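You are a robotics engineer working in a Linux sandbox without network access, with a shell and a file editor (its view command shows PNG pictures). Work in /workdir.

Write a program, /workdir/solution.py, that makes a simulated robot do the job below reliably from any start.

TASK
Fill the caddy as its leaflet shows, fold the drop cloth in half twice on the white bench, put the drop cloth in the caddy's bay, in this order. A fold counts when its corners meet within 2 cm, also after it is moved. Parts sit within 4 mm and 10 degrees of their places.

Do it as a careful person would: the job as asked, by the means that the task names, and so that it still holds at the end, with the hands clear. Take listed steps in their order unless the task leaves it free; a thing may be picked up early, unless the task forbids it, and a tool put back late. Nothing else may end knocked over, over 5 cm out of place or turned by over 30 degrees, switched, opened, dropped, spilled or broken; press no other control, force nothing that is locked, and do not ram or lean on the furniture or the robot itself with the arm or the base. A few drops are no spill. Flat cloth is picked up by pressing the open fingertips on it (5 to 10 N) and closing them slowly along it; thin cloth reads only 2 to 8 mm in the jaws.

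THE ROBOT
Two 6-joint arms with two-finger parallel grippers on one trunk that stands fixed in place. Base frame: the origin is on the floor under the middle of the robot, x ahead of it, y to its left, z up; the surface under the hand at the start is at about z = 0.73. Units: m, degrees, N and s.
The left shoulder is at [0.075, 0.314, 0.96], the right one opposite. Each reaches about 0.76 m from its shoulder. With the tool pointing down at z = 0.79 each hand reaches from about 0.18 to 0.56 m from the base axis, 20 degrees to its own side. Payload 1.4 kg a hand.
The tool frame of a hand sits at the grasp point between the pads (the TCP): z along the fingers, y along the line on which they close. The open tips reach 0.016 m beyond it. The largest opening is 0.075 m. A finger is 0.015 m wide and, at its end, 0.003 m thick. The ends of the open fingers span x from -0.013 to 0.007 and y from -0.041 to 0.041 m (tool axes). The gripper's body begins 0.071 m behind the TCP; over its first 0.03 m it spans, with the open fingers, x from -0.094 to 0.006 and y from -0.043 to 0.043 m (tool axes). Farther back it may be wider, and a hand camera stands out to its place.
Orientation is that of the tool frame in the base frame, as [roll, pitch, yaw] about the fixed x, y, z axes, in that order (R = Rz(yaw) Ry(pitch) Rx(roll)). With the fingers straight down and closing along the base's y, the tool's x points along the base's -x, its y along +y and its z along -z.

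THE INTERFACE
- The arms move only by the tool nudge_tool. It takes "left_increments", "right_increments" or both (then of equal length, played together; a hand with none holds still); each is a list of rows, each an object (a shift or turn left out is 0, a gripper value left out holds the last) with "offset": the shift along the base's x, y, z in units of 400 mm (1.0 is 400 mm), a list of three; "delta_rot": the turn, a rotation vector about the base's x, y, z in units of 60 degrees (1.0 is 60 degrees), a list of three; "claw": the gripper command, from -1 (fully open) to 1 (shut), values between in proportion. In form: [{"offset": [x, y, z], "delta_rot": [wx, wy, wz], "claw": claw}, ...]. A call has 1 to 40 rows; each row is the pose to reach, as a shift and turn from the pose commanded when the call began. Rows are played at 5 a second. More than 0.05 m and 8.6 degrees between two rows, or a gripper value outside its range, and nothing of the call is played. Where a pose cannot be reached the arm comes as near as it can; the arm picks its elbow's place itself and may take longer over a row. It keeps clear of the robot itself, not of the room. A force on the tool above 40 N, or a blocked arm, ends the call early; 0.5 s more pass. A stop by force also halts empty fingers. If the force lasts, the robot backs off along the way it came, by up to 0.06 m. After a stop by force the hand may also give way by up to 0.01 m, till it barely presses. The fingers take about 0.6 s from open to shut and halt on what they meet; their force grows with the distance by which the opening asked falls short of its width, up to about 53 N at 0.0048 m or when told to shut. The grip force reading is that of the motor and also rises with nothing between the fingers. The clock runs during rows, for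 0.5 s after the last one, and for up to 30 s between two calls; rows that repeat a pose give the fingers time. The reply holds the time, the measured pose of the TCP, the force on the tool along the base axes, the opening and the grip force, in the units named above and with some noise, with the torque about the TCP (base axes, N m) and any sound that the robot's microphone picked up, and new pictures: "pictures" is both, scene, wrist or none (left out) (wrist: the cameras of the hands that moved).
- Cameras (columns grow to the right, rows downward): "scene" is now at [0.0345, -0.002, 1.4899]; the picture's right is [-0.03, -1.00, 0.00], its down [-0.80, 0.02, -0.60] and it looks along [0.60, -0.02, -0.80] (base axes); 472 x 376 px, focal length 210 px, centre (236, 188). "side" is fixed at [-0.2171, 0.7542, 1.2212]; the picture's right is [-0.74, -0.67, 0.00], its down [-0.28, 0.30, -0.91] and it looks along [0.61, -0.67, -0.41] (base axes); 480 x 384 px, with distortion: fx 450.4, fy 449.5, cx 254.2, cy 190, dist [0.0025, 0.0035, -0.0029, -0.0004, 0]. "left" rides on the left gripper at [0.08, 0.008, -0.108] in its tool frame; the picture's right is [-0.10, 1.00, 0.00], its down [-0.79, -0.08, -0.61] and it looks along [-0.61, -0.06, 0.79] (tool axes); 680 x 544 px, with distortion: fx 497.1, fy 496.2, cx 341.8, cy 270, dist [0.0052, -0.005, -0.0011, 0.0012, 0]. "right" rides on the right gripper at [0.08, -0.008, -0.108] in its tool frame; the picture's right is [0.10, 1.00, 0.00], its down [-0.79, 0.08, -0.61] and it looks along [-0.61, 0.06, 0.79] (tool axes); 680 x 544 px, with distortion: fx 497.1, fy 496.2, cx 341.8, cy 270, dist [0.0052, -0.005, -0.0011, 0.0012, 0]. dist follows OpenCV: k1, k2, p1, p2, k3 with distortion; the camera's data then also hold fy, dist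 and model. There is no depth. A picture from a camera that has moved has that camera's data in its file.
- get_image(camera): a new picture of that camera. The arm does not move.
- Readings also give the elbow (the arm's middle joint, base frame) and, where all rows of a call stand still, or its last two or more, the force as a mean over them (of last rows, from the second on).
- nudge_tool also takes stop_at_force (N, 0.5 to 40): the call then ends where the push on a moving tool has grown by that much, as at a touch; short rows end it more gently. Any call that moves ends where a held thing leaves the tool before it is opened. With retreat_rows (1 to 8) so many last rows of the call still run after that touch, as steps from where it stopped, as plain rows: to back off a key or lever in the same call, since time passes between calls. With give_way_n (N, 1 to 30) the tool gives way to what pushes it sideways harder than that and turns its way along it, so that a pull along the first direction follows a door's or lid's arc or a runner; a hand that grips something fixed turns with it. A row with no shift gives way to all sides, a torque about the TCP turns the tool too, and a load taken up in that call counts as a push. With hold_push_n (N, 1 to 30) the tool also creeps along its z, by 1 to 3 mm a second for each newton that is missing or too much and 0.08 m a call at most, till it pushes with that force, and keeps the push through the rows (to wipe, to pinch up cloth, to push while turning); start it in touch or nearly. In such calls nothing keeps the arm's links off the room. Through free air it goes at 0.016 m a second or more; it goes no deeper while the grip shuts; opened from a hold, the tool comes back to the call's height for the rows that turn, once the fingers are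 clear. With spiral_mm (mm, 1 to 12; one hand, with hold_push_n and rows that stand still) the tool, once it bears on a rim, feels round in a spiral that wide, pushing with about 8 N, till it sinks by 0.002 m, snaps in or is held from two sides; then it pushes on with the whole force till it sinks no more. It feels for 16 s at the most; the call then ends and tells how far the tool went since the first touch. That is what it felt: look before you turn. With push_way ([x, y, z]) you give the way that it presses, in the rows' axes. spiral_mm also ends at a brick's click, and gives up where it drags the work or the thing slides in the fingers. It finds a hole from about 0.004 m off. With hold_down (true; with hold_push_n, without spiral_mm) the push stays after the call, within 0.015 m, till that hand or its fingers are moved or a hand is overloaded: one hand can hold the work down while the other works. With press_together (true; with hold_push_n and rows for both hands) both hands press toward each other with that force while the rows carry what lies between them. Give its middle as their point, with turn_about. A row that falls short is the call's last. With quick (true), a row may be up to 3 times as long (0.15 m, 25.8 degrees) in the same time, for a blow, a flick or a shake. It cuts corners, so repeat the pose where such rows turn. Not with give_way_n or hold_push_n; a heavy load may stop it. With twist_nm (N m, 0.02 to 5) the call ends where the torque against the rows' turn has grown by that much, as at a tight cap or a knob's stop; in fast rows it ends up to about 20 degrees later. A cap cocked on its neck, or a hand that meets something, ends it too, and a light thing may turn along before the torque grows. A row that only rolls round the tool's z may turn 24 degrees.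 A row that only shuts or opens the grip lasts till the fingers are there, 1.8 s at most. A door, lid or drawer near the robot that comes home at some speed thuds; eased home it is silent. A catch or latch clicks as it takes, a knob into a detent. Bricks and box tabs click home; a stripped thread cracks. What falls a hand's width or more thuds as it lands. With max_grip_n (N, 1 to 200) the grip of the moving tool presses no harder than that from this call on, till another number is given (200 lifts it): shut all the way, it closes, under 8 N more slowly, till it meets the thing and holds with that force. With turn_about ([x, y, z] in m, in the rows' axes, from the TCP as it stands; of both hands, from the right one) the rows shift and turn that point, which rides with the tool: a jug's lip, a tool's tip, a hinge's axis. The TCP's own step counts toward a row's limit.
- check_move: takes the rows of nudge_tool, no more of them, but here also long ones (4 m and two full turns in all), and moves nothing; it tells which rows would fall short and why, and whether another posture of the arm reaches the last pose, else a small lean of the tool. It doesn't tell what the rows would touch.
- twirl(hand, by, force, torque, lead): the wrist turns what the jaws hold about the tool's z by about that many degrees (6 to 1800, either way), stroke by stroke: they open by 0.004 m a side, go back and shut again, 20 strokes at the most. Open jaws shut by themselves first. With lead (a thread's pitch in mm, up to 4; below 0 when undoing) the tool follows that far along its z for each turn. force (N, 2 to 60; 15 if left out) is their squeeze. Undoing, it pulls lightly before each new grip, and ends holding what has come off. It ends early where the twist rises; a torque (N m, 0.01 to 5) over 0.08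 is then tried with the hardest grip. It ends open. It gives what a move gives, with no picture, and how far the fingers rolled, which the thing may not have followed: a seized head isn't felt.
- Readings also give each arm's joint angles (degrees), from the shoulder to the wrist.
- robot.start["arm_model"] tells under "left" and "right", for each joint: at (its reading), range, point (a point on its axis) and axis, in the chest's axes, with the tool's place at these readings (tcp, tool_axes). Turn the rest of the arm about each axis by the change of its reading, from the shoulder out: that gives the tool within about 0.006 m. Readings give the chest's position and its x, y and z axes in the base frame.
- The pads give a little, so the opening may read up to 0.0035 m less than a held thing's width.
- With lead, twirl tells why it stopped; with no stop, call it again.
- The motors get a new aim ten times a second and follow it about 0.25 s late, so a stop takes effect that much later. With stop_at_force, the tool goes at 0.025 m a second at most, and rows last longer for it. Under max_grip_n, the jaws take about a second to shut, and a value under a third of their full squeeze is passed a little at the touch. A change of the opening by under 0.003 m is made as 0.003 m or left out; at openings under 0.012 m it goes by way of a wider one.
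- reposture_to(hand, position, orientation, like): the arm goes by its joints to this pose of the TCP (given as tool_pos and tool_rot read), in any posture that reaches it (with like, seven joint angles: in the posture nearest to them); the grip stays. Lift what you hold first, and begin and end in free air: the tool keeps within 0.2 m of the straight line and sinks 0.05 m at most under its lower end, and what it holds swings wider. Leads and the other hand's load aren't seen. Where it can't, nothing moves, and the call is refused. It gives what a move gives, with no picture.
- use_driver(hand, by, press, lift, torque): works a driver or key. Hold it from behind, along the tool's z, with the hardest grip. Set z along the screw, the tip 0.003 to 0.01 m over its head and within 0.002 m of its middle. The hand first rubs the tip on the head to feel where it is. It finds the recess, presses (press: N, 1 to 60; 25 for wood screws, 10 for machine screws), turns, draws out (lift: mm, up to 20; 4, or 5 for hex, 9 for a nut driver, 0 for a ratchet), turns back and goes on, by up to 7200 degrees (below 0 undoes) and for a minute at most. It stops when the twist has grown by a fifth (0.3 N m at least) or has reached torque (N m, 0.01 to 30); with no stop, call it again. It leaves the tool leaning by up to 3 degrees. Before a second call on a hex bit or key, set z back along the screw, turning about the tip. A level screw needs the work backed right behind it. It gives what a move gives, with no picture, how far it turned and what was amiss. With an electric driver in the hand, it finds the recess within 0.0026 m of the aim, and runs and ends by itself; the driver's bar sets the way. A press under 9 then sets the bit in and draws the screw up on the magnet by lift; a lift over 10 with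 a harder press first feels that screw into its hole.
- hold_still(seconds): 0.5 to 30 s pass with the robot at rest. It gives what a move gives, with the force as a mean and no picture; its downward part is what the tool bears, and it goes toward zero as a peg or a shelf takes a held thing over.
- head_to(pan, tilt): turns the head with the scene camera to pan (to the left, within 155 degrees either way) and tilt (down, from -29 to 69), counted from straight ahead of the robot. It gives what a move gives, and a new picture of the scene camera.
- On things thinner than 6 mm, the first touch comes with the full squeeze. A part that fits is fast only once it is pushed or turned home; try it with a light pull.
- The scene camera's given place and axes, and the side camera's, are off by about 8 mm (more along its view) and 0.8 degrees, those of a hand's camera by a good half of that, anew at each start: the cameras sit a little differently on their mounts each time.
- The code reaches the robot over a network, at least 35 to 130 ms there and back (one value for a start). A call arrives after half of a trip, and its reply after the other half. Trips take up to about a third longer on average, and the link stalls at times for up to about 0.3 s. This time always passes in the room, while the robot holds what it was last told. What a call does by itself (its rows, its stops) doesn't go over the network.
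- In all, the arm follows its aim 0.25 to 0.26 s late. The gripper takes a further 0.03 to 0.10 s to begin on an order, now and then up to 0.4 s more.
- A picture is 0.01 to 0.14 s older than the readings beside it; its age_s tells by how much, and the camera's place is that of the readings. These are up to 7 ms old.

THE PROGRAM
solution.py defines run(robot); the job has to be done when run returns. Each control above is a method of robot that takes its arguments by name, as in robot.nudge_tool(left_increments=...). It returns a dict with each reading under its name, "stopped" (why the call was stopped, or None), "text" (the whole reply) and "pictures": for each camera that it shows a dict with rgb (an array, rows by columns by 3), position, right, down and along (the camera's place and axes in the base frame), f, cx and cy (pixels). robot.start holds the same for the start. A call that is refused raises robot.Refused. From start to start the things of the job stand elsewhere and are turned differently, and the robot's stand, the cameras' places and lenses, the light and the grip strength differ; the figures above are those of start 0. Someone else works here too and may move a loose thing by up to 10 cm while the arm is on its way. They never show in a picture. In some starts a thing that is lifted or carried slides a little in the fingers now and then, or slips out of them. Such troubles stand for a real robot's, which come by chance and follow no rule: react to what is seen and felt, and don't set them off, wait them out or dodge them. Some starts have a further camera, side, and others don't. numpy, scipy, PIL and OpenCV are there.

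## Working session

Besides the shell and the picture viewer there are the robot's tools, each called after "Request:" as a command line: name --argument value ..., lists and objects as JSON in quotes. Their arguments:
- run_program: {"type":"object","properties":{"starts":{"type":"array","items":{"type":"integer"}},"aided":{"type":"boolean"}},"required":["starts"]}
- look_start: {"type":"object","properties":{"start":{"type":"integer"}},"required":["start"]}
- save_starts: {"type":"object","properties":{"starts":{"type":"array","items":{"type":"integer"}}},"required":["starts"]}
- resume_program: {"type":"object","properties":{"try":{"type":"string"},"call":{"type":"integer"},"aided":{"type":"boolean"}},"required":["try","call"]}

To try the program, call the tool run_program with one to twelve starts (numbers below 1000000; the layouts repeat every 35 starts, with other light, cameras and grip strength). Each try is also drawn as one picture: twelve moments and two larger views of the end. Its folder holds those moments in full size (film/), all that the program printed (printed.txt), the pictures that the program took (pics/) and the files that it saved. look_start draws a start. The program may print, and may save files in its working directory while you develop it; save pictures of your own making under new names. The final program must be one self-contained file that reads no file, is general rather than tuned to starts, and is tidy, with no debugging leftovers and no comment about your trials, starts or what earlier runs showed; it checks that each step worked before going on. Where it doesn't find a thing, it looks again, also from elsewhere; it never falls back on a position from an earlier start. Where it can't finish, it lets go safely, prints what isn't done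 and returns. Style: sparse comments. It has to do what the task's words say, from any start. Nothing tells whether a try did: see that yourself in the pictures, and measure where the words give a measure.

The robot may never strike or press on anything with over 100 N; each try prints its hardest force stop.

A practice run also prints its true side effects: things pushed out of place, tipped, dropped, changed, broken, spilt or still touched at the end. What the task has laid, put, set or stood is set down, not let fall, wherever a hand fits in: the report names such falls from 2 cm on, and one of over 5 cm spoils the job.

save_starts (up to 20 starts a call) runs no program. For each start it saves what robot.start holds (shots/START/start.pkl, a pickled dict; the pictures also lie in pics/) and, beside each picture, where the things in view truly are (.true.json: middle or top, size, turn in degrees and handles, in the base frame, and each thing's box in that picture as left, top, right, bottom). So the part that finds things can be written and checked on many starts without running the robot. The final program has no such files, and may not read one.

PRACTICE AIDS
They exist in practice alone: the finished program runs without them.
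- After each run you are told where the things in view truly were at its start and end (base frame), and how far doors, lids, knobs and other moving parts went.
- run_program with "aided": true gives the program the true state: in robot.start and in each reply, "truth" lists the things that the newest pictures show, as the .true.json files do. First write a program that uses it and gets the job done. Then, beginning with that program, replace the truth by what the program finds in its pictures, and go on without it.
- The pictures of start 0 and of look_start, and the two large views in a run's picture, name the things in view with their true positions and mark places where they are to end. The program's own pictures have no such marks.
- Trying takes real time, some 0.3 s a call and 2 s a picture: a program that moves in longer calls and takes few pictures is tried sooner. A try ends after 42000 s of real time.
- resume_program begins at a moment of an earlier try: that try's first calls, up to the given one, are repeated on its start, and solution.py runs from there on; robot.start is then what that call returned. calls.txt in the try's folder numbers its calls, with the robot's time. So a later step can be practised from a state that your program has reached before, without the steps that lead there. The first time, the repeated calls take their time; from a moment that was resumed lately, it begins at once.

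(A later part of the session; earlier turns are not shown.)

```bash
cd /workdir && for s in 4 14 16; do echo "=== $s"; sed '/^FILLED/,$d' runs/035_start$s/log.txt | grep -E "MOVE|NOPLAN|TROUBLE|DROPPED|SEATED|TRY|notice|Trouble:|STOP" | cut -c1-150 | tail -42; done
```

```text
=== 4
   notice 2 [ 0.3373 -0.2996  0.8034] [ 0.03 -0.01  1.  ] 0.11 0.05
   notice 2 [ 0.4333 -0.5565  0.7384] [-0.91 -0.41  0.01] 0.11 0.09
   notice 2 [ 0.43   -0.5426  0.7322] [-0.91 -0.42  0.  ] 0.12 0.09
   notice 2 [ 0.5457 -0.4444  0.744 ] [ 0.45 -0.89  0.  ] 0.15 0.06
   notice 2 [ 0.5648 -0.4439  0.7488] [ 0.45 -0.89 -0.01] 0.14 0.11
   notice 2 [ 0.3261 -0.4315  0.7426] [ 0.44 -0.9  -0.  ] 0.09 0.06
   notice 2 [ 0.3263 -0.4295  0.7431] [ 0.45 -0.9   0.  ] 0.14 0.13
TROUBLE brush 3 was not found
   notice 2 [0.2631 0.3767 0.7486] [ 0.99 -0.11 -0.  ] 0.12 0.10
   notice 2 [0.2652 0.3797 0.7484] [ 0.99 -0.11 -0.  ] 0.14 0.11
   notice 2 [0.2285 0.386  0.7368] [-0.99  0.11  0.  ] 0.09 0.02
   notice 2 [0.2643 0.3793 0.7485] [ 0.99 -0.11  0.  ] 0.15 0.10
   notice 2 [0.2283 0.3814 0.7371] [-0.99  0.1  -0.01] 0.08 0.01
   notice 2 [0.2637 0.3779 0.7484] [ 0.99 -0.12 -0.  ] 0.14 0.11
   notice 2 [0.4635 0.2451 0.7904] [-0.01  0.02  1.  ] 0.14 0.05
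   notice 2 [0.466  0.2456 0.7913] [0.   0.01 1.  ] 0.12 0.05
   notice 2 [0.4599 0.3224 0.7501] [-0.1  -0.99  0.01] 0.11 0.05
   notice 2 [0.4547 0.3085 0.7632] [-0.11 -0.99  0.01] 0.14 0.09
   notice 2 None
   notice 2 None
   notice 2 [0.6542 0.0835 0.778 ] [0.02 0.02 1.  ] 0.13 0.09
   notice 2 [0.6555 0.0851 0.7938] [ 0.   -0.03  1.  ] 0.09 0.06
   notice 2 [0.4884 0.5138 0.7365] [-0.02  1.    0.01] 0.07 0.06
   notice 2 [0.6637 0.1318 0.739 ] [0.27 0.96 0.01] 0.12 0.04
   notice 2 [0.6645 0.1296 0.7398] [ 0.27  0.96 -0.  ] 0.13 0.04
   notice 2 [ 0.3759 -0.2278  0.7611] [-0.81  0.59 -0.01] 0.07 0.01
   notice 2 [ 0.4006 -0.2396  0.7602] [-0.86 -0.51  0.01] 0.08 0.00
   notice 2 [ 0.3794 -0.2752  0.7613] [-0.99 -0.12 -0.02] 0.12 0.00
   notice 2 [ 0.6685 -0.0618  0.7354] [-0.2   0.98  0.  ] 0.11 0.02
   notice 2 [ 0.6655 -0.069   0.7612] [-0.21  0.98  0.01] 0.10 0.01
   notice 2 [ 0.3162 -0.3171  0.7849] [ 0.01 -0.01  1.  ] 0.13 0.11
   notice 2 [ 0.2879 -0.2942  0.8044] [-0.    0.02  1.  ] 0.11 0.03
   notice 2 [ 0.4118 -0.2726  0.7844] [-0.01 -0.    1.  ] 0.10 0.07
   notice 2 [ 0.4121 -0.2684  0.7677] [-0.02  0.    1.  ] 0.08 0.06
   notice 2 [ 0.5527 -0.4518  0.7432] [-0.58  0.81  0.01] 0.07 0.05
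   notice 2 [ 0.143  -0.5693  0.7785] [0.04 0.02 1.  ] 0.12 0.05
   notice 2 [ 0.1397 -0.5506  0.7657] [ 0.   -0.01  1.  ] 0.01 0.00
   notice 2 [ 0.4348 -0.5519  0.7386] [-0.92 -0.4  -0.02] 0.11 0.09
   notice 2 [ 0.4293 -0.5448  0.7322] [-0.92 -0.4  -0.02] 0.12 0.08
   notice 2 [ 0.5473 -0.4448  0.7424] [ 0.45 -0.89 -0.  ] 0.13 0.03
   notice 2 [ 0.5619 -0.4406  0.7506] [-0.47  0.89  0.01] 0.13 0.12
<run_path>.Trouble: brush 3 was not found
=== 14
TRY white 0 2 r 0.28 aimed [ 0.2 -0.7] at [-0.7  1.  -1.7] OUT lag2 0.87
TRY white 1 3 r 0.28 aimed [-0.2  0.2] at [-0.5 -0.1 -4.2] IN lag2 0.21
SEATED white [-0.3 -0.1 -0.5] [0.0017 0.0049 1.    ] 0.30 t 401
MOVE black left pitch 35 worth 0.026 [0.3425 0.     0.731 ] t 401
   notice black [0.6455 0.2926 0.7533] [0.01 0.   1.  ] 0.36 0.23
   notice black [ 0.3432 -0.0011  0.7531] [ 0.02 -0.01  1.  ] 0.50 0.30
MOVE black right pitch 25 worth 0.032 [ 0.352 -0.37   0.736] t 429
   notice black [ 0.3415 -0.0018  0.7513] [0.02 0.   1.  ] 0.47 0.32
TRY black 0 4 r 0.28 aimed [-0.8 -0.4] at [-0.3  0.3 -2.3] IN lag2 0.64
SEATED black [ 1.8 -0.1 -1.2] [-0.003  -0.0034  1.    ] 0.28 t 463
MOVE 0 left pitch 30 worth 0.022 [0.3675 0.1625 0.73  ] t 463
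   notice 0 [0.5527 0.3148 0.7915] [0.01 0.   1.  ] 0.44 0.44
   notice 0 [0.3689 0.1609 0.7793] [ 0.02 -0.01  1.  ] 0.47 0.11
MOVE 0 right pitch 25 worth 0.028 [ 0.4121 -0.4285  0.736 ] t 489
   notice 0 [0.369  0.1621 0.7801] [0. 0. 1.] 0.47 0.12
TRY 0 0 1 r 0.36 aimed [-0.2  0.4] at [-1.   0.1 -6.7] IN lag2 0.13
SEATED 0 [ 0.3  0.8 -0.2] [-0.0189  0.002   0.9998] 0.45 t 520
MOVE 1 left pitch 30 worth 0.024 [0.3675 0.1625 0.73  ] t 520
   notice 1 [0.5526 0.2634 0.7916] [ 0.01 -0.    1.  ] 0.43 0.43
   notice 1 [0.3679 0.1611 0.7794] [ 0.02 -0.01  1.  ] 0.49 0.12
MOVE 1 right pitch 35 worth 0.030 [ 0.3778 -0.4267  0.736 ] t 545
   notice 1 [0.369  0.1616 0.7805] [ 0.01 -0.    1.  ] 0.46 0.13
TRY 1 0 2 r 0.32 aimed [ 0.5 -0.5] at [-0.5  0.6 -4.1] IN lag2 0.40
SEATED 1 [-0.6 -0.4 -0.2] [0.003  0.0076 1.    ] 0.48 t 579
MOVE 2 left pitch 30 worth 0.024 [0.3675 0.1625 0.73  ] t 579
   notice 2 [0.5534 0.2097 0.7911] [-0.  0.  1.] 0.37 0.37
   notice 2 [0.3677 0.1616 0.7796] [ 0.01 -0.01  1.  ] 0.51 0.11
MOVE 2 right pitch 35 worth 0.030 [ 0.338  -0.4235  0.736 ] t 617
   notice 2 [0.3702 0.1611 0.7805] [-0.   -0.01  1.  ] 0.45 0.11
TRY 2 0 1 r 0.28 aimed [-0.3  0. ] at [-0.7  3.5 -4.4] IN lag2 0.23
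SEATED 2 [-9.1 -1.8 10.4] [0.0159 0.0035 0.9999] 0.13 t 656
SEATED 2 [14.9 12.   6.4] [ 0.0146 -0.0162  0.9998] 0.12 t 660
SEATED 2 [ 4.  13.1 20.8] [ 0.003  -0.0047  1.    ] 0.12 t 663
SEATED 2 [12.1 12.7  2.6] [-0.0097 -0.003   0.9999] 0.05 t 667
   notice 2 [ 0.398  -0.4251  0.8024] [-0.02  0.01  1.  ] 0.12 0.07
   notice 2 None
   notice 2 [ 0.3336 -0.4213  0.8033] [ 0.01 -0.01  1.  ] 0.10 0.05
   notice 2 [ 0.3786 -0.4035  0.7618] [ 0.99  0.14 -0.  ] 0.20 0.05
NOPLAN 2
NOPLAN 2
NOPLAN 2
<run_path>.Trouble: not in the caddy: brush 3
=== 16
TRY green 0 1 r 0.55 aimed [-0.2 -0.5] at [ 0.6  0.7 -6.1] IN lag2 0.14
SEATED green [ 1.1  1.4 -0.1] [ 0.0003 -0.0078  1.    ] 0.39 t 291
MOVE blue left pitch 40 worth 0.021 [0.33  0.    0.731] t 291
   notice blue [0.6062 0.2052 0.7529] [0. 0. 1.] 0.24 0.12
   notice blue [ 0.3334 -0.0003  0.753 ] [ 0. -0.  1.] 0.30 0.16
MOVE blue right pitch 45 worth 0.027 [ 0.6465 -0.4886  0.736 ] t 320
   notice blue [0.3334 0.0029 0.7484] [-0. -0.  1.] 0.42 0.21
TRY blue 0 3 r 0.60 aimed [-0.8 -0.6] at [ 0.3  0.2 -7.4] IN lag2 0.01
SEATED blue [ 1.5  0.5 -0.5] [-0.0045 -0.0003  1.    ] 0.37 t 358
MOVE white left pitch 25 worth 0.023 [0.33  0.    0.731] t 358
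   notice white [0.409  0.2624 0.7641] [0. 0. 1.] 0.30 0.23
   notice white [0.3269 0.0021 0.7537] [ 0.01 -0.    1.  ] 0.27 0.24
MOVE white right pitch 45 worth 0.029 [ 0.653 -0.444  0.736] t 395
   notice white [0.3272 0.0039 0.7485] [-0.   -0.01  1.  ] 0.28 0.26
TRY white 0 2 r 0.60 aimed [-0.4  0.2] at [ 1.  -0.  -4.8] IN lag2 0.44
SEATED white [ 3.6  0.1 -1.8] [-0.0017  0.0004  1.    ] 0.21 t 430
MOVE black right pitch 45 worth 0.027 [ 0.6631 -0.3909  0.736 ] t 430
   notice black [0.2431 0.2111 0.762 ] [-0. -0.  1.] 0.46 0.27
TRY black 0 2 r 0.60 aimed [-0.1  0.5] at [ 0.1 -0.1 -7.9] IN lag2 0.10
SEATED black [ 1.5 -0.2 -0.7] [-0.0031 -0.0056  1.    ] 0.17 t 462
MOVE 0 left pitch 40 worth 0.024 [ 0.33   -0.1875  0.73  ] t 462
   notice 0 [0.4824 0.2888 0.7916] [ 0. -0.  1.] 0.43 0.43
   notice 0 [ 0.3286 -0.1878  0.7826] [ 0.01 -0.01  1.  ] 0.51 0.15
MOVE 0 right pitch 35 worth 0.034 [ 0.6107 -0.3212  0.736 ] t 494
   notice 0 [ 0.3332 -0.1902  0.7752] [ 0. -0.  1.] 0.49 0.11
TRY 0 0 3 r 0.54 aimed [ 0.8 -0.1] at [ 0.4 -0.1 -6.3] IN lag2 0.17
SEATED 0 [ 4.3 -2.5 -2. ] [-0.0091 -0.0047  0.9999] 0.32 t 532
MOVE 1 left pitch 40 worth 0.014 [ 0.33   -0.1875  0.73  ] t 532
   notice 1 [0.478  0.2362 0.7912] [-0.  0.  1.] 0.39 0.39
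   notice 1 [ 0.3268 -0.1879  0.7825] [ 0.   -0.02  1.  ] 0.49 0.15
MOVE 1 right pitch 40 worth 0.020 [ 0.6446 -0.328   0.736 ] t 563
   notice 1 [ 0.3313 -0.1923  0.7756] [0.01 0.   1.  ] 0.50 0.15
TRY 1 0 8 r 0.58 aimed [ 0.4 -0.5] at [3.6 1.8 2.1] OUT lag2 0.84
TROUBLE the right hand cannot reach
TROUBLE no free way for the right hand
TROUBLE no free way for the right hand
TROUBLE no free way for the right hand
TROUBLE no free way for the right hand
TROUBLE no free way for the right hand
TROUBLE no free way for the right hand
TROUBLE no free way for the right hand
<run_path>.Trouble: there is no place for brush 2
```

```bash
cd /workdir && sed '/^FILLED/,$d' runs/035_start14/log.txt | sed -n '/^MOVE 2 right/,$p' | cut -c1-220 | head -50; echo; sed '/^FILLED/,$d' runs/035_start16/log.txt | sed -n '/^MOVE 1 right/,$p' | cut -c1-220 | head -70; ls runs/035_start14 | head; cat dev/rec.py
```

```text
MOVE 2 right pitch 35 worth 0.030 [ 0.338  -0.4235  0.736 ] t 617
238 hover right p [0.3485 0.1244 0.8205] pitch 35.0 F [-0.3 -0.1  2. ] w 0.0359 g 0.0 stop None
   notice 2 [0.3702 0.1611 0.7805] [-0.   -0.01  1.  ] 0.45 0.11
   grasp miss [0.9 0.3 1. ] True
241 gripped right p [0.3701 0.1593 0.7808] pitch 35.1 F [ 0.1 -0.4  4.8] w 0.0121 g 36.0 stop None
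242 lifted right p [0.3691 0.1577 0.7969] pitch 34.5 F [-0.2 -0.2 -1.5] w 0.0121 g 36.3 stop None
   held scores [0.27, 0.28, 0.08]
   held [26.4  0.2 40.7] 34.1 moved [-0.7  0.2 -0.5] 0.27
243 over right p [ 0.3354 -0.4235  0.8281] pitch 33.7 F [-0.2  0.4  2.7] w 0.0121 g 35.7 stop None
   held scores [0.27, 0.27, 0.05]
   held [26.4 -0.  40.5] 33.8 moved [ 0.1 -0.3 -0.3] 0.27
   seat [-3.9 -3.   2.8]
   held scores [0.26, 0.26, 0.06]
   held [26.6 -0.  40.3] 33.8 moved [ 0.2 -0.  -0.2] 0.26
   aim h 8.1 wrist [-0.3  0. ] tilt 0.7 lag [[-0.52, 1.21], [0.02, 0.71], [0.24, 0.76]]
TRY 2 0 1 r 0.28 aimed [-0.3  0. ] at [-0.7  3.5 -4.4] IN lag2 0.23
   push 13.6 [-1.1  1.7 13.6]
   push 10.4 [ 8.8  3.3 10.4]
   push 8.4 [14.   3.   8.3]
   opening moved [-0.1 -0.5  0.1]
251 left right p [ 0.3107 -0.4317  0.839 ] pitch 38.0 F [ 3.4 -0.9 -0.5] w 0.0238 g 0.0 stop None
SEATED 2 [-9.1 -1.8 10.4] [0.0159 0.0035 0.9999] 0.13 t 656
SEATED 2 [14.9 12.   6.4] [ 0.0146 -0.0162  0.9998] 0.12 t 660
SEATED 2 [ 4.  13.1 20.8] [ 0.003  -0.0047  1.    ] 0.12 t 663
SEATED 2 [12.1 12.7  2.6] [-0.0097 -0.003   0.9999] 0.05 t 667
   notice 2 [ 0.398  -0.4251  0.8024] [-0.02  0.01  1.  ] 0.12 0.07
   notice 2 None
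   notice 2 [ 0.3336 -0.4213  0.8033] [ 0.01 -0.01  1.  ] 0.10 0.05
   notice 2 [ 0.3786 -0.4035  0.7618] [ 0.99  0.14 -0.  ] 0.20 0.05
NOPLAN 2
NOPLAN 2
NOPLAN 2
Traceback (most recent call last):
  File "solution.py", line 2499, in fill
    try: super().fill()
         ~~~~~~~~~~~~^^
  File "solution.py", line 1943, in fill
    raise Trouble(f'not in the caddy: {", ".join(missing)}')
<run_path>.Trouble: not in the caddy: brush 3


MOVE 1 right pitch 40 worth 0.020 [ 0.6446 -0.328   0.736 ] t 563
211 hover right p [ 0.3084 -0.2269  0.8225] pitch 40.7 F [ 3.1 -1.6 -1.1] w 0.0360 g 0.1 stop None
   notice 1 [ 0.3313 -0.1923  0.7756] [0.01 0.   1.  ] 0.50 0.15
   grasp miss [ 1.2  1.4 -1. ] True
214 gripped right p [ 0.3305 -0.1934  0.7745] pitch 40.0 F [ 2.7 -1.  -0.3] w 0.0120 g 30.2 stop None
215 lifted right p [ 0.3289 -0.1939  0.7951] pitch 39.8 F [-0.4 -0.6 -4. ] w 0.0120 g 31.0 stop None
   held scores [0.14, 0.35, 0.04]
   held [29.7  0.  42.5] 40.3 moved [-0.   0.   4.9] 0.35
216 over right p [ 0.6408 -0.3296  0.8408] pitch 40.9 F [0.9 0.1 2.3] w 0.0120 g 30.5 stop None
   held scores [0.18, 0.18, 0.06]
   held [30.6 -0.5 41.6] 41.1 moved [ 1.  -0.5 -0.9] 0.18
   seat [ 1.5 -1.5 -2.2]
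   held scores [0.02, 0.19, 0.04]
   held [16.9 -0.3 52.4] 36.5 moved [-13.7   0.1  10.8] 0.19
   aim h 3.0 wrist [21.9  1.4] tilt 1.0 lag [[0.08, 1.02], [-0.16, 1.05], [-0.13, 0.65]]
   held scores [0.04, 0.12, 0.01]
   held [26.8 -0.8 49.8] 32.2 moved [ 9.8 -0.4 -2.6] 0.12
   aim h 2.8 wrist [1.  0.3] tilt 0.9 lag [[0.08, 1.02], [-0.1, 1.1], [-0.1, 0.67]]
   held scores [0.1, 0.14, 0.01]
   held [47.8  0.3 34.5] 60.8 moved [ 30.8   0.6 -17.9] 0.14
   aim h 11.0 wrist [-42.6  -5.9] tilt 15.9 lag [[0.08, 1.02], [-0.21, 1.02], [-0.1, 0.67]]
   held scores [0.05, 0.26, 0.17]
   held [59.2  0.2 14.2] 78.2 moved [ 11.4  -0.1 -20.3] 0.26
   aim h 31.9 wrist [-50.8  -5.1] tilt 9.9 lag [[-0.34, 1.24], [-0.28, 1.05], [0.18, 0.55]]
   held scores [0.05, 0.14, 0.08]
   held [68.  -0.8 13.9] 70.2 moved [ 8.8 -1.  -0.3] 0.14
   aim h 2.4 wrist [-2.1  0.5] tilt 9.2 lag [[-0.14, 1.33], [-0.28, 1.05], [0.3, 0.51]]
   held scores [0.01, 0.05, 0.05]
   held [53.8 -0.3 39.8] 44.6 moved [-14.2   0.5  25.9] 0.05
   aim h 3.6 wrist [ 0.4 -2.2] tilt 0.3 lag [[-0.36, 1.45], [-0.19, 1.1], [0.3, 0.51]]
   held scores [0.09, 0.07, 0.04]
   held [68.5 -0.9 12. ] 70.7 moved [ 0.5 -0.1 -1.8] 0.09
   aim h 5.0 wrist [-1.6 -1.1] tilt 0.5 lag [[-0.36, 1.45], [-0.19, 1.1], [0.27, 0.54]]
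   held scores [0.09, 0.07, 0.0]
   held [67.7 -0.7 13.5] 70.5 moved [-0.3  0.1 -0.4] 0.09
   aim h 4.7 wrist [ 0.4 -0.5] tilt 0.5 lag [[-0.36, 1.45], [-0.15, 1.07], [0.15, 0.6]]
TRY 1 0 8 r 0.58 aimed [ 0.4 -0.5] at [3.6 1.8 2.1] OUT lag2 0.84
   held scores [0.02, 0.06, -0.0]
   held [56.8 -0.1 47.7] 44.3 moved [-11.3   0.7  33.8] 0.06
   aim h -11.3 wrist [26.7  0.2] tilt 2.0 lag [[-0.36, 1.45], [-0.15, 1.07], [0.15, 0.6]]
   held scores [0.02, 0.13, 0.08]
   held [55.8 -0.9 19.4] 52.4 moved [-12.2  -0.2   5.5] 0.13
   aim h -0.1 wrist [47.4  2.3] tilt 12.3 lag [[-0.36, 1.45], [-0.15, 1.07], [0.15, 0.6]]
   held scores [0.09, 0.13, 0.07]
   held [64.7 -1.4 12.9] 79.2 moved [ 8.9 -0.5 -6.5] 0.13
   aim h 16.4 wrist [27.9  1.7] tilt 11.3 lag [[-0.36, 1.45], [-0.15, 1.07], [0.15, 0.6]]
   held scores [0.09, 0.15, 0.08]
   held [64.9 -2.1 26.4] 69.9 moved [ 0.2 -0.6 13.5] 0.15
   aim h -66.5 wrist [84.3  5.5] tilt 1.7 lag [[-0.3, 1.49], [-0.19, 1.08], [0.26, 0.56]]
   held scores [0.02, 0.05, 0.03]
   held [67.9 -2.   6.9] 88.3 moved [  3.    0.1 -19.5] 0.05
   aim h -23.0 wrist [116.8   6. ] tilt 3.7 lag [[-0.3, 1.49], [-0.19, 1.08], [0.26, 0.56]]
   held scores [0.01, 0.05, 0.03]
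   held [66.5 -1.6  0. ] 95.0 moved [  1.6   0.5 -26.4] 0.05
   aim h -14.5 wrist [140.1   6. ] tilt 6.0 lag [[-0.3, 1.49], [-0.19, 1.08], [0.26, 0.56]]
   held scores [0.01, 0.04, 0.05]
   held [-31.9  -2.7   9.2] -84.3 moved [-96.7  -0.6 -17.2] 0.05
   aim h -15.2 wrist [162.1   6.3] tilt 8.2 lag [[-0.3, 1.49], [-0.19, 1.08], [0.26, 0.56]]
   held scores [0.02, 0.05, 0.05]
   held [66.  -1.9 -1.7] 96.5 moved [  1.1   0.1 -28. ] 0.05
   aim h -17.4 wrist [182.7   6.5] tilt 10.3 lag [[-0.3, 1.49], [-0.19, 1.08], [0.26, 0.56]]
   held scores [0.02, 0.05, 0.03]
   held [66.5 -1.4 16.6] 81.2 moved [ 1.7  0.6 -9.7] 0.05
   aim h -24.0 wrist [214.7   7.1] tilt 13.5 lag [[-0.3, 1.49], [-0.19, 1.08], [0.26, 0.56]]
   held scores [0.02, 0.06, 0.03]
   held [45.4 -2.4 52.4] 41.5 moved [-19.5  -0.4  26.1] 0.06
   aim h -38.7 wrist [260.2   7. ] tilt 18.1 lag [[-0.3, 1.49], [-0.19, 1.08], [0.26, 0.56]]
   held scores [0.02, 0.06, 0.03]
   held [45.4 -2.4 52.4] 41.5 moved [-19.5  -0.4  26.1] 0.06
   aim h -38.7 wrist [260.2   7. ] tilt 18.1 lag [[-0.3, 1.49], [-0.19, 1.08], [0.26, 0.56]]
calls.pkl
calls.txt
filled.pkl
film
film.png
log.txt
pics
printed.txt
solution.py
state.pkl


# ---- development harness (not part of the final program)
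import os, pickle, time, traceback
np.set_printoptions(precision=4, suppress=True, linewidth=170)
START = int(os.getcwd().split('start')[-1]) if 'start' in os.getcwd() else -1
_LOG = None; LIMIT = 1e9
def log(*a):
    global _LOG
    if _LOG is None: _LOG = open('log.txt', 'w') if START >= 0 else __import__('sys').stdout
    print(*a, file=_LOG, flush=True)
class Recorder:
    def __init__(s, robot):
        s._r = robot; s.start = robot.start; s.Refused = robot.Refused; s.n = 0
        s.f = open('calls.pkl', 'wb'); s._dump('start', {}, robot.start); s.truth = {}; s._truth(robot.start)
    def _truth(s, r):
        t = r.get('truth') or []
        if isinstance(t, dict): t = t.get('things', [])
        if t: s.fresh = t
        for x in t: s.truth[x['name']] = x
    def _dump(s, name, k, r):
        r = dict(r)
        if r.get('pictures'): r['pictures'] = {c: {**p, 'rgb': cv2.imencode('.png', np.asarray(p['rgb']), [cv2.IMWRITE_PNG_COMPRESSION, 1])[1]} for c, p in r['pictures'].items()}
        pickle.dump((name, k, r), s.f); s.f.flush()
    def __getattr__(s, name):
        def call(**k):
            r = getattr(s._r, name)(**k); s.n += 1; s._dump(name, k, r); s._truth(r)
            if r.get('time', 0) > LIMIT: raise TimeoutError
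            return r
        return call
def state_of(w):
    return dict(arms=[{k: v for k, v in a.__dict__.items()} for a in w.arms], marks=[m.place for m in (w.world.caddy, w.world.board, w.world.sheet)],
                parts={k: (p.foot, p.axis) for k, p in w.world.parts.items()}, done=w.world.done)
def dump_state(w, name='state'):
    pickle.dump(state_of(w), open(f'{name}.pkl', 'wb')); log('state', name, 'after call', w.robot.n)
def load_state(cls, robot, path):
    d = pickle.load(open(path, 'rb')); w = cls.__new__(cls); w.robot = robot; w.reply = robot.start; w.sightings = []
    w.left, w.right = w.arms = Arm.__new__(Arm), Arm.__new__(Arm)
    for a, s in zip(w.arms, d['arms']): a.__dict__.update({'tilt': np.array([-.002 * s['side'], .015, 0]), 'attempt': None, 'failures': [], 'shyness': 0, **s})
    w.world = World(*(k(p) for k, p in zip((Caddy, Board, Sheet), d['marks'])), w.arms)
    w.world.parts = {k: Part(k, *v) for k, v in d['parts'].items()}; w.world.done = d['done']
    return w
def corners_now(w, cams=('scene', 'side')):
    for c in cams:
        try: w.robot.get_image(camera=c)
        except Exception: pass
    t = w.robot.truth.get('drop cloth', {}); return np.array(t.get('own_corners', np.zeros((4, 3)))), t.get('top_z'), t.get('lies_open')
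def note(w, tag, *arms):
    for a in arms or w.arms:
        p, R = a.pose(); log(w.robot.n, tag, a.name, 'p', p, 'pitch %.1f' % np.degrees(np.arccos(-R[2, 2])), 'F', a.force, 'w %.4f g %.1f' % (a.width, w.reply[a.name + '_grip_force']), 'stop', w.reply['stopped'])
STIFF = np.array([80, 80, 80, 10, 10, 10.])
def push_aim(a, F):
    p, R, o, ax = forward(a.base, a.q + a.offsets); tau = np.cross(ax, p + R[:, 2] * .014 - o) @ F
    return a.q + a.lag[:, 0] + tau / STIFF + a.lag[:, 1] * np.clip(tau / STIFF / a.lag[:, 1], -1, 1)
def fresh_state(cls, robot):
    w = load_state(cls, robot, f'/workdir/states/s{START}.pkl')
    for a in w.arms:
        a.read(robot.start); a.forget_aim(); a.opening = OPEN; a.lag[:, 1] = radians([0.25, 1.1, 0.8, 0.6, 0.7, 0.7])
    if type(robot).__name__ == 'Fake': robot.arms = {a.name: a for a in w.arms}
    return w
if 'Fake' not in globals(): Fake = int
```

```bash
cd /workdir && cat src/g_parts.py; cat dev/sheet.py; cat dev/lib.py | head -80
```

```text
# ---------------------------------------------------- seeing pots and brushes

def ramp(x, low, high):
    return np.clip((x - low) / (high - low), 0, 1)


def blur(image, sigma):
    if sigma < 3:
        return cv2.GaussianBlur(image, (0, 0), sigma)
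    size = (int(2.45 * sigma) | 1,) * 2
    return cv2.blur(cv2.blur(image, size), size)


class Profile:
    """A turned shape, in millimetres and degrees.

    Rings are (height, radius, slope of the face below, slope of the face above); stops are (height, radius, tint).
    """

    def __init__(self, rings, stops):
        rows = [(s, r, a, below, above, 0) for s, r, below, above in rings
                for a in (range(-60, 61, 20) if below == above else range(10, 360, 20))]
        rows += [(s, r, 0, 0, 0, side) for s, r, _ in stops for side in (1, -1)]
        patches = [(s, r, a, 0, tint) for s, r, tint in stops for a in (-40, 0, 40)]
        for (s, r, _, _), face, (_, _, tint) in ((rings[0], -90, stops[0]), (rings[-1], 90, stops[-1])):
            patches += [(s, 0.8 * r, a, face, tint) for a in range(0, 360, 30)]
        self.tints = np.array([patch[4] for patch in patches])
        self.patches = np.transpose([patch[:4] for patch in patches] * np.array([0.001, 0.001, pi / 180, pi / 180]))
        self.rows = np.transpose(rows * np.array([0.001, 0.001, pi / 180, pi / 180, pi / 180, 1]))

    @staticmethod
    def surface(feet, axes, eye, s, r, angles, slopes, sides=0):
        """Points at angles from the side that faces the eye, their radial directions, and how squarely they are seen."""
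        feet, axes = feet[:, None], axes[:, None]
        height = ((eye - feet) * axes).sum(-1)
        across = eye - feet - height[..., None] * axes
        distance = norm(across, axis=-1)
        angles = angles + sides * np.arccos(np.minimum(r / np.maximum(distance, 1e-6), 1))
        radial = cos(angles)[..., None] * unit(across) + sin(angles)[..., None] * np.cross(axes, unit(across))
        facing = np.max([cos(slope) * (distance * cos(angles) - r) + sin(slope) * (height - s) for slope in slopes], 0)
        facing = np.where(sides != 0, distance - r, facing) / np.hypot(distance, height - s)
        return feet + s[:, None] * axes + r[:, None] * radial, radial, facing

    def contour(self, feet, axes, eye):
        """Contour points and tangents for many placings, and which of them face the eye."""
        s, r, angles, below, above, sides = self.rows
        points, radial, facing = self.surface(feet, axes, eye, s, r, angles, (below, above), sides)
        return points, np.where(sides[:, None] != 0, axes[:, None], np.cross(axes[:, None], radial)), facing > 0.1

    def skin(self, feet, axes, eye):
        """Points on the side and on both ends, and which of them face the eye."""
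        s, r, angles, slopes = self.patches
        points, _, facing = self.surface(feet, axes, eye, s, r, angles, [slopes])
        return points, facing > 0.25


POT = Profile([(0, 13.5, -90, -45), (1.5, 15, -45, 0), (12, 15, 0, 0), (28, 15, 0, 0), (31.1, 15, 0, 0), (33, 14.7, 0, 0),
               (42.8, 14.7, 0, 45), (44, 13.9, 45, 90)],
              [(4, 15, 'paint'), (9, 15, 'paint'), (13.5, 15, 'label'), (15, 15, 'label'), (20, 15, 'label'), (25, 15, 'label'),
               (29.7, 15, 'paint'), (36, 14.7, 'paint'), (40, 14.7, 'paint')])
BRUSH = Profile([(0, 5, -90, -45), (1.45, 6.45, -45, 0), (62.1, 6.8, 0, 0), (80.35, 6.8, 0, 0), (98, 7.3, 0, 90)],
                [(s, 6.45, 'wood') for s in range(4, 62, 6)] + [(s, 6.8, 'label') for s in (66, 71, 76)] + [(86, 6.6, 'tuft'), (93, 7.05, 'tuft')])


def tint_maps(r, g, b):
    """From logarithmic colours, how much each pixel looks like each material."""
    redness, warmth, light = r - g, (r + g) / 2 - b, (r + g + b) / 3
    colour = np.abs(redness) + np.abs(warmth)
    neutral = ramp(colour, 0.3, 0.15)
    return {'red': ramp(redness - 0.4 * warmth, 0.2, 0.45),
            'green': ramp(0.6 * np.minimum(warmth, 0) - redness, 0.12, 0.3),
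            'blue': ramp(warmth - 0.25 * ramp(light, -0.8, -1.6), -0.35, -0.6),
            'yellow': ramp(warmth - 1.5 * np.abs(redness), 0.35, 0.65),
            'black': np.maximum(neutral * ramp(light, -0.05, -0.35), ramp(light, -1.5, -2) * ramp(colour, 0.6, 0.4)),
            'white': neutral * ramp(light, -1.0, -0.6),
            'label': ramp(colour, 0.6, 0.3) * ramp(light, -1.3, -0.9),
            'wood': ramp(warmth, 0.15, 0.3) * ramp(warmth, 0.8, 0.6) * ramp(redness, 0, 0.08),
            'tuft': ramp(warmth, 0.08, 0.2) * ramp(warmth, 0.6, 0.45),
            'light': ramp(light, -2.5, 0.5)}


class Tints:
    """A picture as maps of how much each pixel looks like each paint, and of edge directions."""

    def __init__(self, view, world):
        self.view, self.lenience = view, 0
        uv = grid(340, 12)[:, :2] + view.centre
        colours, seen = view.sample(uv)
        ratios = (colours / world.albedo(view.on_plane(uv, BENCH)))[seen]
        known = np.isfinite(ratios[:, 0])
        white = np.median(ratios[known] if known.sum() > 30 else colours[seen], 0).astype(np.float32)
        self.scale = 0.001 * view.focal[0] / norm(view.on_plane([view.centre[0], 150], BENCH + 0.03) - view.p)
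        self.scale = max(self.scale, 1.2)
        smooth = blur(np.log(view.image / white + 0.04), 0.5 * self.scale)
        self.maps = {tint: (255 * share).astype(np.uint8) for tint, share in tint_maps(*cv2.split(smooth)).items()}
        gx, gy = (self.scale * cv2.Sobel(smooth, -1, *order, scale=1 / 8) for order in ((1, 0), (0, 1)))
        tensor = blur(np.stack([gx * gx - gy * gy, 2 * gx * gy, gx * gx + gy * gy], -1).mean(2), 0.5 * self.scale)
        crest = cv2.dilate(tensor[..., 2], cv2.getStructuringElement(cv2.MORPH_ELLIPSE, (int(3 * self.scale) | 1,) * 2))
        self.ridges = tensor * ((view.hidden == 0) / (np.sqrt(tensor[..., 2] * crest) + 0.018 ** 2))[..., None]

    def without(self, parts):
        picture = copy(self)
        picture.view = self.view.without(parts)
        return picture

    def share(self, tint, uv, chosen):
        """The mean of a map over the chosen points that are in view; one half if there are none."""
        values, visible = self.view.sample(uv, self.maps[tint])
        visible &= chosen
        return ((values * visible).sum(1) / 255 + 0.5) / (visible.sum(1) + 1)

    def promise(self, name, middles):
        """A quick guess of where a part may be, and where that can be seen."""
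        a, b, strength = np.moveaxis(blur(self.ridges, 10 * self.scale), -1, 0)
        tint = blur(self.maps[name if name in PAINTS else 'wood'].astype(np.float32), 6 * self.scale)
        return self.view.sample(self.view.project(middles), tint * (strength - 0.7 * np.hypot(a, b)))

    def score(self, name, feet, axes, sunk):
        """How well each placing of a part fits edges and tints, and the share of it that is in view."""
        view, profile = self.view, POT if name in PAINTS else BRUSH
        points, tangents, facing = profile.contour(feet, axes, view.p)
        uv = view.project(points)
        x, y = np.moveaxis(unit(view.project(points + 1e-4 * tangents) - uv), -1, 0)
        ridges, seen = view.sample(uv, self.ridges)
        facing &= profile.rows[0] >= sunk
        seen &= facing
        edges = (((y * y - x * x) * ridges[..., 0] - 2 * x * y * ridges[..., 1]) * seen).sum(1) / (seen.sum(1) + 3)
        points, shown = profile.skin(feet, axes, view.p)
        uv, shown = view.project(points), shown & (profile.patches[0] >= sunk)
        bands = {tint: profile.tints == tint for tint in profile.tints}
        main, *others = (self.share(name if tint == 'paint' else tint, uv[:, band], shown[:, band]) for tint, band in bands.items())
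        if name in ('black', 'white'):
            paint, label = (self.share('light', uv, shown & band & (profile.patches[3] == 0)) for band in bands.values())
            main = main * (ramp(label - paint, -0.05, 0.12) if name == 'black' else ramp(label - paint, 0.25, 0.08))
            self.debug = label - paint  #D
        return edges * np.maximum(main, self.lenience) * (0.7 + 0.3 * np.mean(others, 0)), seen.sum(1) / facing.sum(1)


def joint_score(pictures, name, feet, axes, sunk=0):
    total, weight = np.zeros(len(feet)), np.full(len(feet), 0.15)
    for picture in pictures:
        inside = np.flatnonzero((np.abs(picture.view.project(feet) - [340, 210]) < [390, 260]).all(1))
        for first in range(0, len(inside), 400):
            some = inside[first:first + 400]
            scores, shares = picture.score(name, feet[some], axes[some], sunk)
            total[some] += scores * shares ** 2
            weight[some] += shares ** 2
    return total / weight


def fit_part(part, views, reaches, spread, frame=np.eye(3)):
    """Move the part till its contour fits the pictures. The spread of turn and shift is along the frame's axes."""
    state, profile = np.zeros(6), POT if part.is_pot else BRUSH
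    for reach in reaches:
        residuals, jacobians, visible = [], [], 0
        for view in views:
            points, tangents, facing = (a[0] for a in profile.contour(part.foot[None], part.axis[None], view.p))
            pixel = norm(part.middle - view.p) / view.focal[0]
            facing = facing & (profile.rows[0] >= part.sunk)
            pixels, normal, found, seen = view.match(Edges(points, tangents, 0), max(np.round(reach / pixel), 1.5))
            found, visible = found & facing, visible + (seen & facing).sum()
            residual, gradient = view.misfit(points[found], pixels[found], normal[found])
            residuals.append(residual * pixel)
            jacobians.append(twist_jacobian(points[found] @ frame, gradient @ frame, part.middle @ frame) * pixel)
        residual, jacobian, step = np.concatenate(residuals), np.vstack(jacobians), np.zeros(6)
        for _ in range(3):
            step += robust_step(residual + jacobian @ step, jacobian, reach / 4, state + step, np.array(spread))
        state += step
        R = turn(frame @ step[:3])
        part = part.moved(part.middle - R @ part.middle + frame @ step[3:], R)
    part.quality = np.exp(-((residual + jacobian @ step) / 0.0005) ** 2).sum() / (visible + 5)
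    return part


def find_part(name, pictures, world, centre, reach):
    """The places round centre where the part seems to stand or lie, best first."""
    model = Part(name, centre)
    spots = at_height(centre, 0) + grid(reach, 0.003)
    spots = spots.reshape(round(len(spots) ** 0.5), -1, 3)
    spots[..., 2] = world.floor(spots)
    ground, spots = np.isfinite(spots[..., 2]), np.nan_to_num(spots, nan=BENCH)
    directions = level(radians(np.arange(0, 180 if model.is_pot else 360, 12 if model.is_pot else 6)))
    found, many = [], 900 if name in ('red', 'yellow', 'green', 'blue') else 3000
    for axes, rise, count in ((UP[None], model.length / 2, many), (directions, model.radius, 8 * many // len(directions))) if ground.any() else ():
        values, seen = np.swapaxes([picture.promise(name, spots + rise * UP) for picture in pictures], 0, 1)
        values = (values * seen).sum(0) / (seen.sum(0) + 0.3)
        middles = spots[ground][np.argsort(-values[ground])[:count]] + rise * UP
        scores = np.array([joint_score(pictures, name, middles - axis * model.length / 2, np.tile(axis, (len(middles), 1)))
                           for axis in axes])
        best, axes = scores.max(0), axes[scores.argmax(0)]
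        for _ in range(5):
            i = best.argmax()
            if best[i] > 0.1:
                found.append(settle(Part(name, middles[i] - axes[i] * model.length / 2, axes[i]), pictures))
            best[norm(middles - middles[i], axis=1) < 0.015] = 0
    return sorted(found, key=lambda part: -part.score)


def find_near(part, pictures):
    """The part within two centimetres of where it should be, at any height."""
    frame = frame_along(unit(part.middle - pictures[0].view.p), pictures[0].view.R[:, 0])
    shifts = np.vstack([grid(0.02, 0.002) + depth * UP for depth in np.arange(-3, 4) * 0.007]) @ frame.T
    scores = joint_score(pictures, part.name, part.foot + shifts, np.tile(part.axis, (len(shifts), 1)), part.sunk)
    best = shifts[np.argsort(-scores * (1 - 8 * norm(shifts, axis=1)))[:2]]
    return max((settle(part.moved(shift, np.eye(3)), pictures) for shift in best), key=lambda fit: fit.score)


def rated(part, pictures):
    part.score = joint_score(pictures, part.name, part.foot[None], part.axis[None], part.sunk)[0] * np.sqrt(part.quality)
    return part


def settle(part, pictures):
    """Refine a rough placing, either way round."""
    views = [picture.view for picture in pictures]
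    spread = [0.025, 0.025, 0.2, 0.004, 0.004, 0.002]
    fits = [rated(fit_part(guess, views, (0.003, 0.002, 0.0012, 0.0008, 0.0006), spread), pictures)
            for guess in [part, part.reversed()][:1 if part.sunk else 2]]
    fits.sort(key=lambda fit: -fit.score * (0.6 if fit.axis[2] < -0.8 else 1))
    fits[0].rival = fits[-1].score  #D
    return fits[0]


def find_held(held, picture):
    """The part in the tool frame, after whatever it has slid or turned in the fingers."""
    view, picture.lenience = picture.view, 0.6 if held.is_pot else 1
    p, R = view.tool()

    def refined(guess):
        fit = fit_part(guess, [view], (0.0012, 0.0008, 0.0006, 0.0005), [0.02, 0.06, 0.02, 0.002, 0.001, 0.002], R)
        return rated(fit, [picture])

    guess = held.moved(p, R)
    across = unit(np.cross(R[:, 1], guess.middle - view.p))
    shifts = grid(0.012, 0.001)[:, :2]
    shifts = shifts[np.abs(wrap(shifts[:, 1] * 500 * pi)) < 1] @ [across, np.cross(across, R[:, 1])]
    axes = np.repeat(about(R[:, 1], radians(np.arange(-27, 28, 3))) @ guess.axis, len(shifts), 0)
    feet = guess.middle + np.resize(shifts, axes.shape) - axes * held.length / 2
    scores = joint_score([picture], held.name, feet, axes, held.sunk)
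    same = refined(guess)
    moved = max((refined(Part(held.name, feet[i], axes[i], held.sunk)) for i in np.argsort(-scores)[:3]), key=lambda fit: fit.score)
    turned = refined(moved.reversed())
    log('   held scores', [round(float(f.score), 2) for f in (same, moved, turned)])  #D
    best = max((1.1 * same.score, 0, same), (moved.score, 1, moved), (0.8 * turned.score * (not held.sunk), 2, turned))[2]
    return best.seen_from(p, R), best.score


def find_seat(part, view, world):
    """Where the picture shows the part's seat, or None. Corrects the caddy's place."""
    caddy, name = world.caddy, part.name
    masked = view.without([part, *(world.parts[other] for other in world.done)])
    across = frame_along(unit(world.seat(name).foot - view.p), view.R[:, 0])
    for reach in (0.006, 0.024, 0):
        guess = caddy if reach else sweep(caddy, [masked], 0.12, 0.004, radians(np.arange(-30, 31, 3)), 8)[0][1]
        holes, shifts = guess.holes().moved(*guess.frame), grid(reach or 0.01, 0.002) @ across.T
        camera, edges = copy(masked), Edges.join([holes, guess.rims(guess.local(view.p)).moved(*guess.frame)])
        camera.p = view.p - shifts[masked.support(Edges.join([holes, guess.edges(view)]), shifts, 5).argmax()]
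        for reaches in ((12, 8, 5), (5, 3, 2)):
            fitting, visible = fit_camera(camera, edges, reaches, 0.008, 0.005)
        if fitting > 0.5 * visible + 10:
            R = view.R @ camera.R.T
            seat = Part(name, guess.world([*Caddy.HOLES[name][:2], Caddy.FLOOR]), sunk=DEPTH).moved(view.p - R @ camera.p, R)
            caddy.place = guess.place + [0, 0, turn_of(R)[2]]
            caddy.place[:2] += (seat.foot - world.seat(name).foot)[:2]
            world.parts.update({other: world.seat(other) for other in world.done})
            return seat
    return None
# sheet.py run cam calls... -> /tmp/s.png ; cam may be a list like side,left ; crop via env CROP=x0,y0,x1,y1 (side/scene), K scale
exec(open('/workdir/dev/lib.py').read())
run,cams=sys.argv[1],sys.argv[2].split(',');C=calls(run);want=[int(x) for x in sys.argv[3:]]
crop=[int(x) for x in os.environ['CROP'].split(',')] if 'CROP' in os.environ else None
W=int(os.environ.get('W',400));ims=[]
for i in want:
    for j in range(i,len(C)):
        p=C[j][2].get('pictures') or {}
        hit=[c for c in cams if c in p]
        if hit:
            for c in hit:
                im=cv2.imdecode(p[c]['rgb'],1)[...,::-1]
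                if crop: im=im[crop[1]:crop[3],crop[0]:crop[2]]
                im=cv2.resize(im,(W,int(W*im.shape[0]/im.shape[1])),interpolation=cv2.INTER_CUBIC if W>im.shape[1] else cv2.INTER_AREA).copy()
                cv2.putText(im,f'{j} {c}',(4,16),0,.5,(0,0,255),2);ims.append(im)
            break
n=int(os.environ.get('N',4));h=max(i.shape[0] for i in ims)
out=np.zeros((h*((len(ims)+n-1)//n),W*n,3),np.uint8)
for k,im in enumerate(ims): out[h*(k//n):h*(k//n)+im.shape[0],W*(k%n):W*(k%n+1)]=im
cv2.imwrite(os.environ.get('O','/tmp/s.png'),out)
import sys,glob,pickle,json,os,time
sys.path[:0]=['/workdir']
from tile import tile
for _f in sorted(glob.glob('/workdir/src/*.py')): exec(compile(open(_f).read(),_f,'exec'))
np.set_printoptions(precision=4,suppress=True,linewidth=170)
def bgr(a): return np.ascontiguousarray(np.clip(a,0,255).astype(np.uint8)[...,::-1])
def shot(s): return pickle.load(open(f'/workdir/shots/{s}/start.pkl','rb'))
def truth(s): return json.load(open(f'/workdir/shots/{s%35}/pics/000_scene.true.json'))['things']
def dots(v,uv,col=(255,0,255),r=1,k=1):
    for u in np.reshape(uv,(-1,2)):
        if np.abs(u).max()<5000: cv2.circle(v,(int(((u[0]+.5)*k-.5)*16),int(((u[1]+.5)*k-.5)*16)),int(16*r),col,-1,cv2.LINE_AA,4)
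def rect(view,o,ex,ey,nx,ny):
    i,j=np.meshgrid(np.arange(nx),np.arange(ny))
    v,s=view.sample(view.project(np.asarray(o)+i[...,None]*np.asarray(ex)+j[...,None]*np.asarray(ey)));return v,s
def calls(run,pics=True):
    d=glob.glob(f'/workdir/runs/{run}')[0];out=[]
    with open(d+'/calls.pkl','rb') as f:
        while True:
            try:out.append(pickle.load(f))
            except (EOFError,pickle.UnpicklingError):break
    return out
def decode(r):
    r=dict(r)
    if r.get('pictures'):r['pictures']={c:{**p,'rgb':cv2.imdecode(p['rgb'],1)} for c,p in r['pictures'].items()}
    return r
class EndOfLog(BaseException):pass
class Replay:
    class Refused(Exception):pass
    def __init__(s,run):s.c=calls(run);s.start=decode(s.c[0][2]);s.n=0;s.truth={};s._truth(s.start)
    def _truth(s,r):
        t=r.get('truth') or []
        if isinstance(t,dict):t=t.get('things',[])
        if t:s.fresh=t
        for x in t:s.truth[x['name']]=x
    def __getattr__(s,name):
        if name.startswith('_'):raise AttributeError(name)
        def call(**k):
            s.n+=1
            if s.n>=len(s.c) or s.c[s.n][0]!=name:raise EndOfLog(f'{s.n} wanted {name}')
            s._truth(s.c[s.n][2]);return decode(s.c[s.n][2])
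        return call
def log(*a):print(*a)
def true_marks(s):
    T={t['name']:t for t in truth(s)};oc=np.array(T['drop cloth']['own_corners']);c=T['paint caddy'];b=T['brown project board']
    return Caddy([*c['centre'][:2],radians(c['yaw'])]),Board([*b['centre'][:2],radians(b['yaw'])]),Sheet([*oc.mean(0)[:2],bearing(oc[3]+oc[2]-oc[0]-oc[1])])
def gauge(world,s):
    "p,R taking true coordinates to the program's"
    A=np.array([m.frame[0] for m in true_marks(s)[:2]]);B=np.array([world.caddy.frame[0],world.board.frame[0]])
    R=about(UP,bearing(B[1]-B[0])-bearing(A[1]-A[0]));return B[1]-R@A[1],R
def surveyed(run):
    w=Worker(Replay(run));w.world=w.overview();views=w.survey();return w,views
def saved(s):
    "world, views, true parts of a stored survey"
    d=pickle.load(open(f'/workdir/v/sv{s}.pkl','rb'));views=[]
    for e in d['views']:
        v=View.__new__(View);v.__dict__.update(e);v.image=v.image.astype(np.float32);v.blurs={};v.name=v.arm;views.append(v)
    p,R=d['gauge'];T={}
    for t in d['truth']:
        if 'pot' in t['name']:T[t['name'].split()[0]]=(R@np.array(t['centre'])+p,t['tilt'],t['yaw'])
    return World(*(k(p) for k,p in zip((Caddy,Board,Sheet),d['marks']))),views,T
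def crop_part(P,f,size=200,what=None):
    v=P.view;uv=v.project(f.middle);r=(f.length*.55+.012)*497/norm(v.p-f.middle);M=np.array([[2*r/size,0,uv[0]-r],[0,2*r/size,uv[1]-r]])
    src=bgr(v.image) if what is None else bgr(np.repeat(what[...,None],3,2)*255)
    im=cv2.warpAffine(src,M,(size,size),flags=cv2.WARP_INVERSE_MAP|cv2.INTER_CUBIC)
    pts,_,fa=(POT if f.is_pot else BRUSH).contour(f.foot[None],f.axis[None],v.p);dots(im,(v.project(pts[0][fa[0]])-uv+r)*size/2/r,r=.8);return im
def arms_of(run):
    d=pickle.load(open(glob.glob(f'/workdir/runs/{run}')[0]+'/state.pkl','rb'));arms={}
    for s in d['arms']:
        a=Arm.__new__(Arm);a.__dict__.update({'tilt':np.array([-.002*s['side'],.015,0]),'attempt':None,'failures':[],'shyness':0,**s});arms[a.name]=a
    w=World(*(k(p) for k,p in zip((Caddy,Board,Sheet),d['marks'])));w.arms=tuple(arms.values());return arms,w
def view_of(c,n,arms,cam=None):
    r=decode(c[n][2]);cam=cam or next(iter(r['pictures']));a=arms[cam];a.read(next(c[i][2] for i in range(n,-1,-1) if 'left_tool_rot' in c[i][2]));return View(r['pictures'][cam],a).hide_gripper()
def arms_from(s):
    d=pickle.load(open(f'/workdir/states/s{s}.pkl','rb'));arms={}
    for x in d['arms']:
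        a=Arm.__new__(Arm);a.__dict__.update({'tilt':np.array([-.002*x['side'],.015,0]),'attempt':None,'failures':[],'shyness':0,**x});arms[a.name]=a
    w=World(*(k(p) for k,p in zip((Caddy,Board,Sheet),d['marks'])));w.arms=tuple(arms.values());return arms,w
```

```bash
cd /workdir && OMP_NUM_THREADS=1 W=460 N=3 python dev/sheet.py 035_start16 right 215 216 217 218 219 220 && cp /tmp/s.png /tmp/s16.png; OMP_NUM_THREADS=1 W=460 N=3 python dev/sheet.py 035_start14 right 243 244 245 251 && cp /tmp/s.png /tmp/s14.png; grep -n "" runs/035_start16/calls.txt | sed -n '214,222p' | cut -c1-200
```

```text
214:214 583.0 s nudge_tool
215:215 584.6 s nudge_tool
216:216 589.2 s nudge_tool
217:217 591.3 s nudge_tool
218:218 593.8 s nudge_tool
219:219 595.3 s nudge_tool
220:220 599.8 s nudge_tool
221:221 603.5 s nudge_tool
222:222 608.7 s nudge_tool
```

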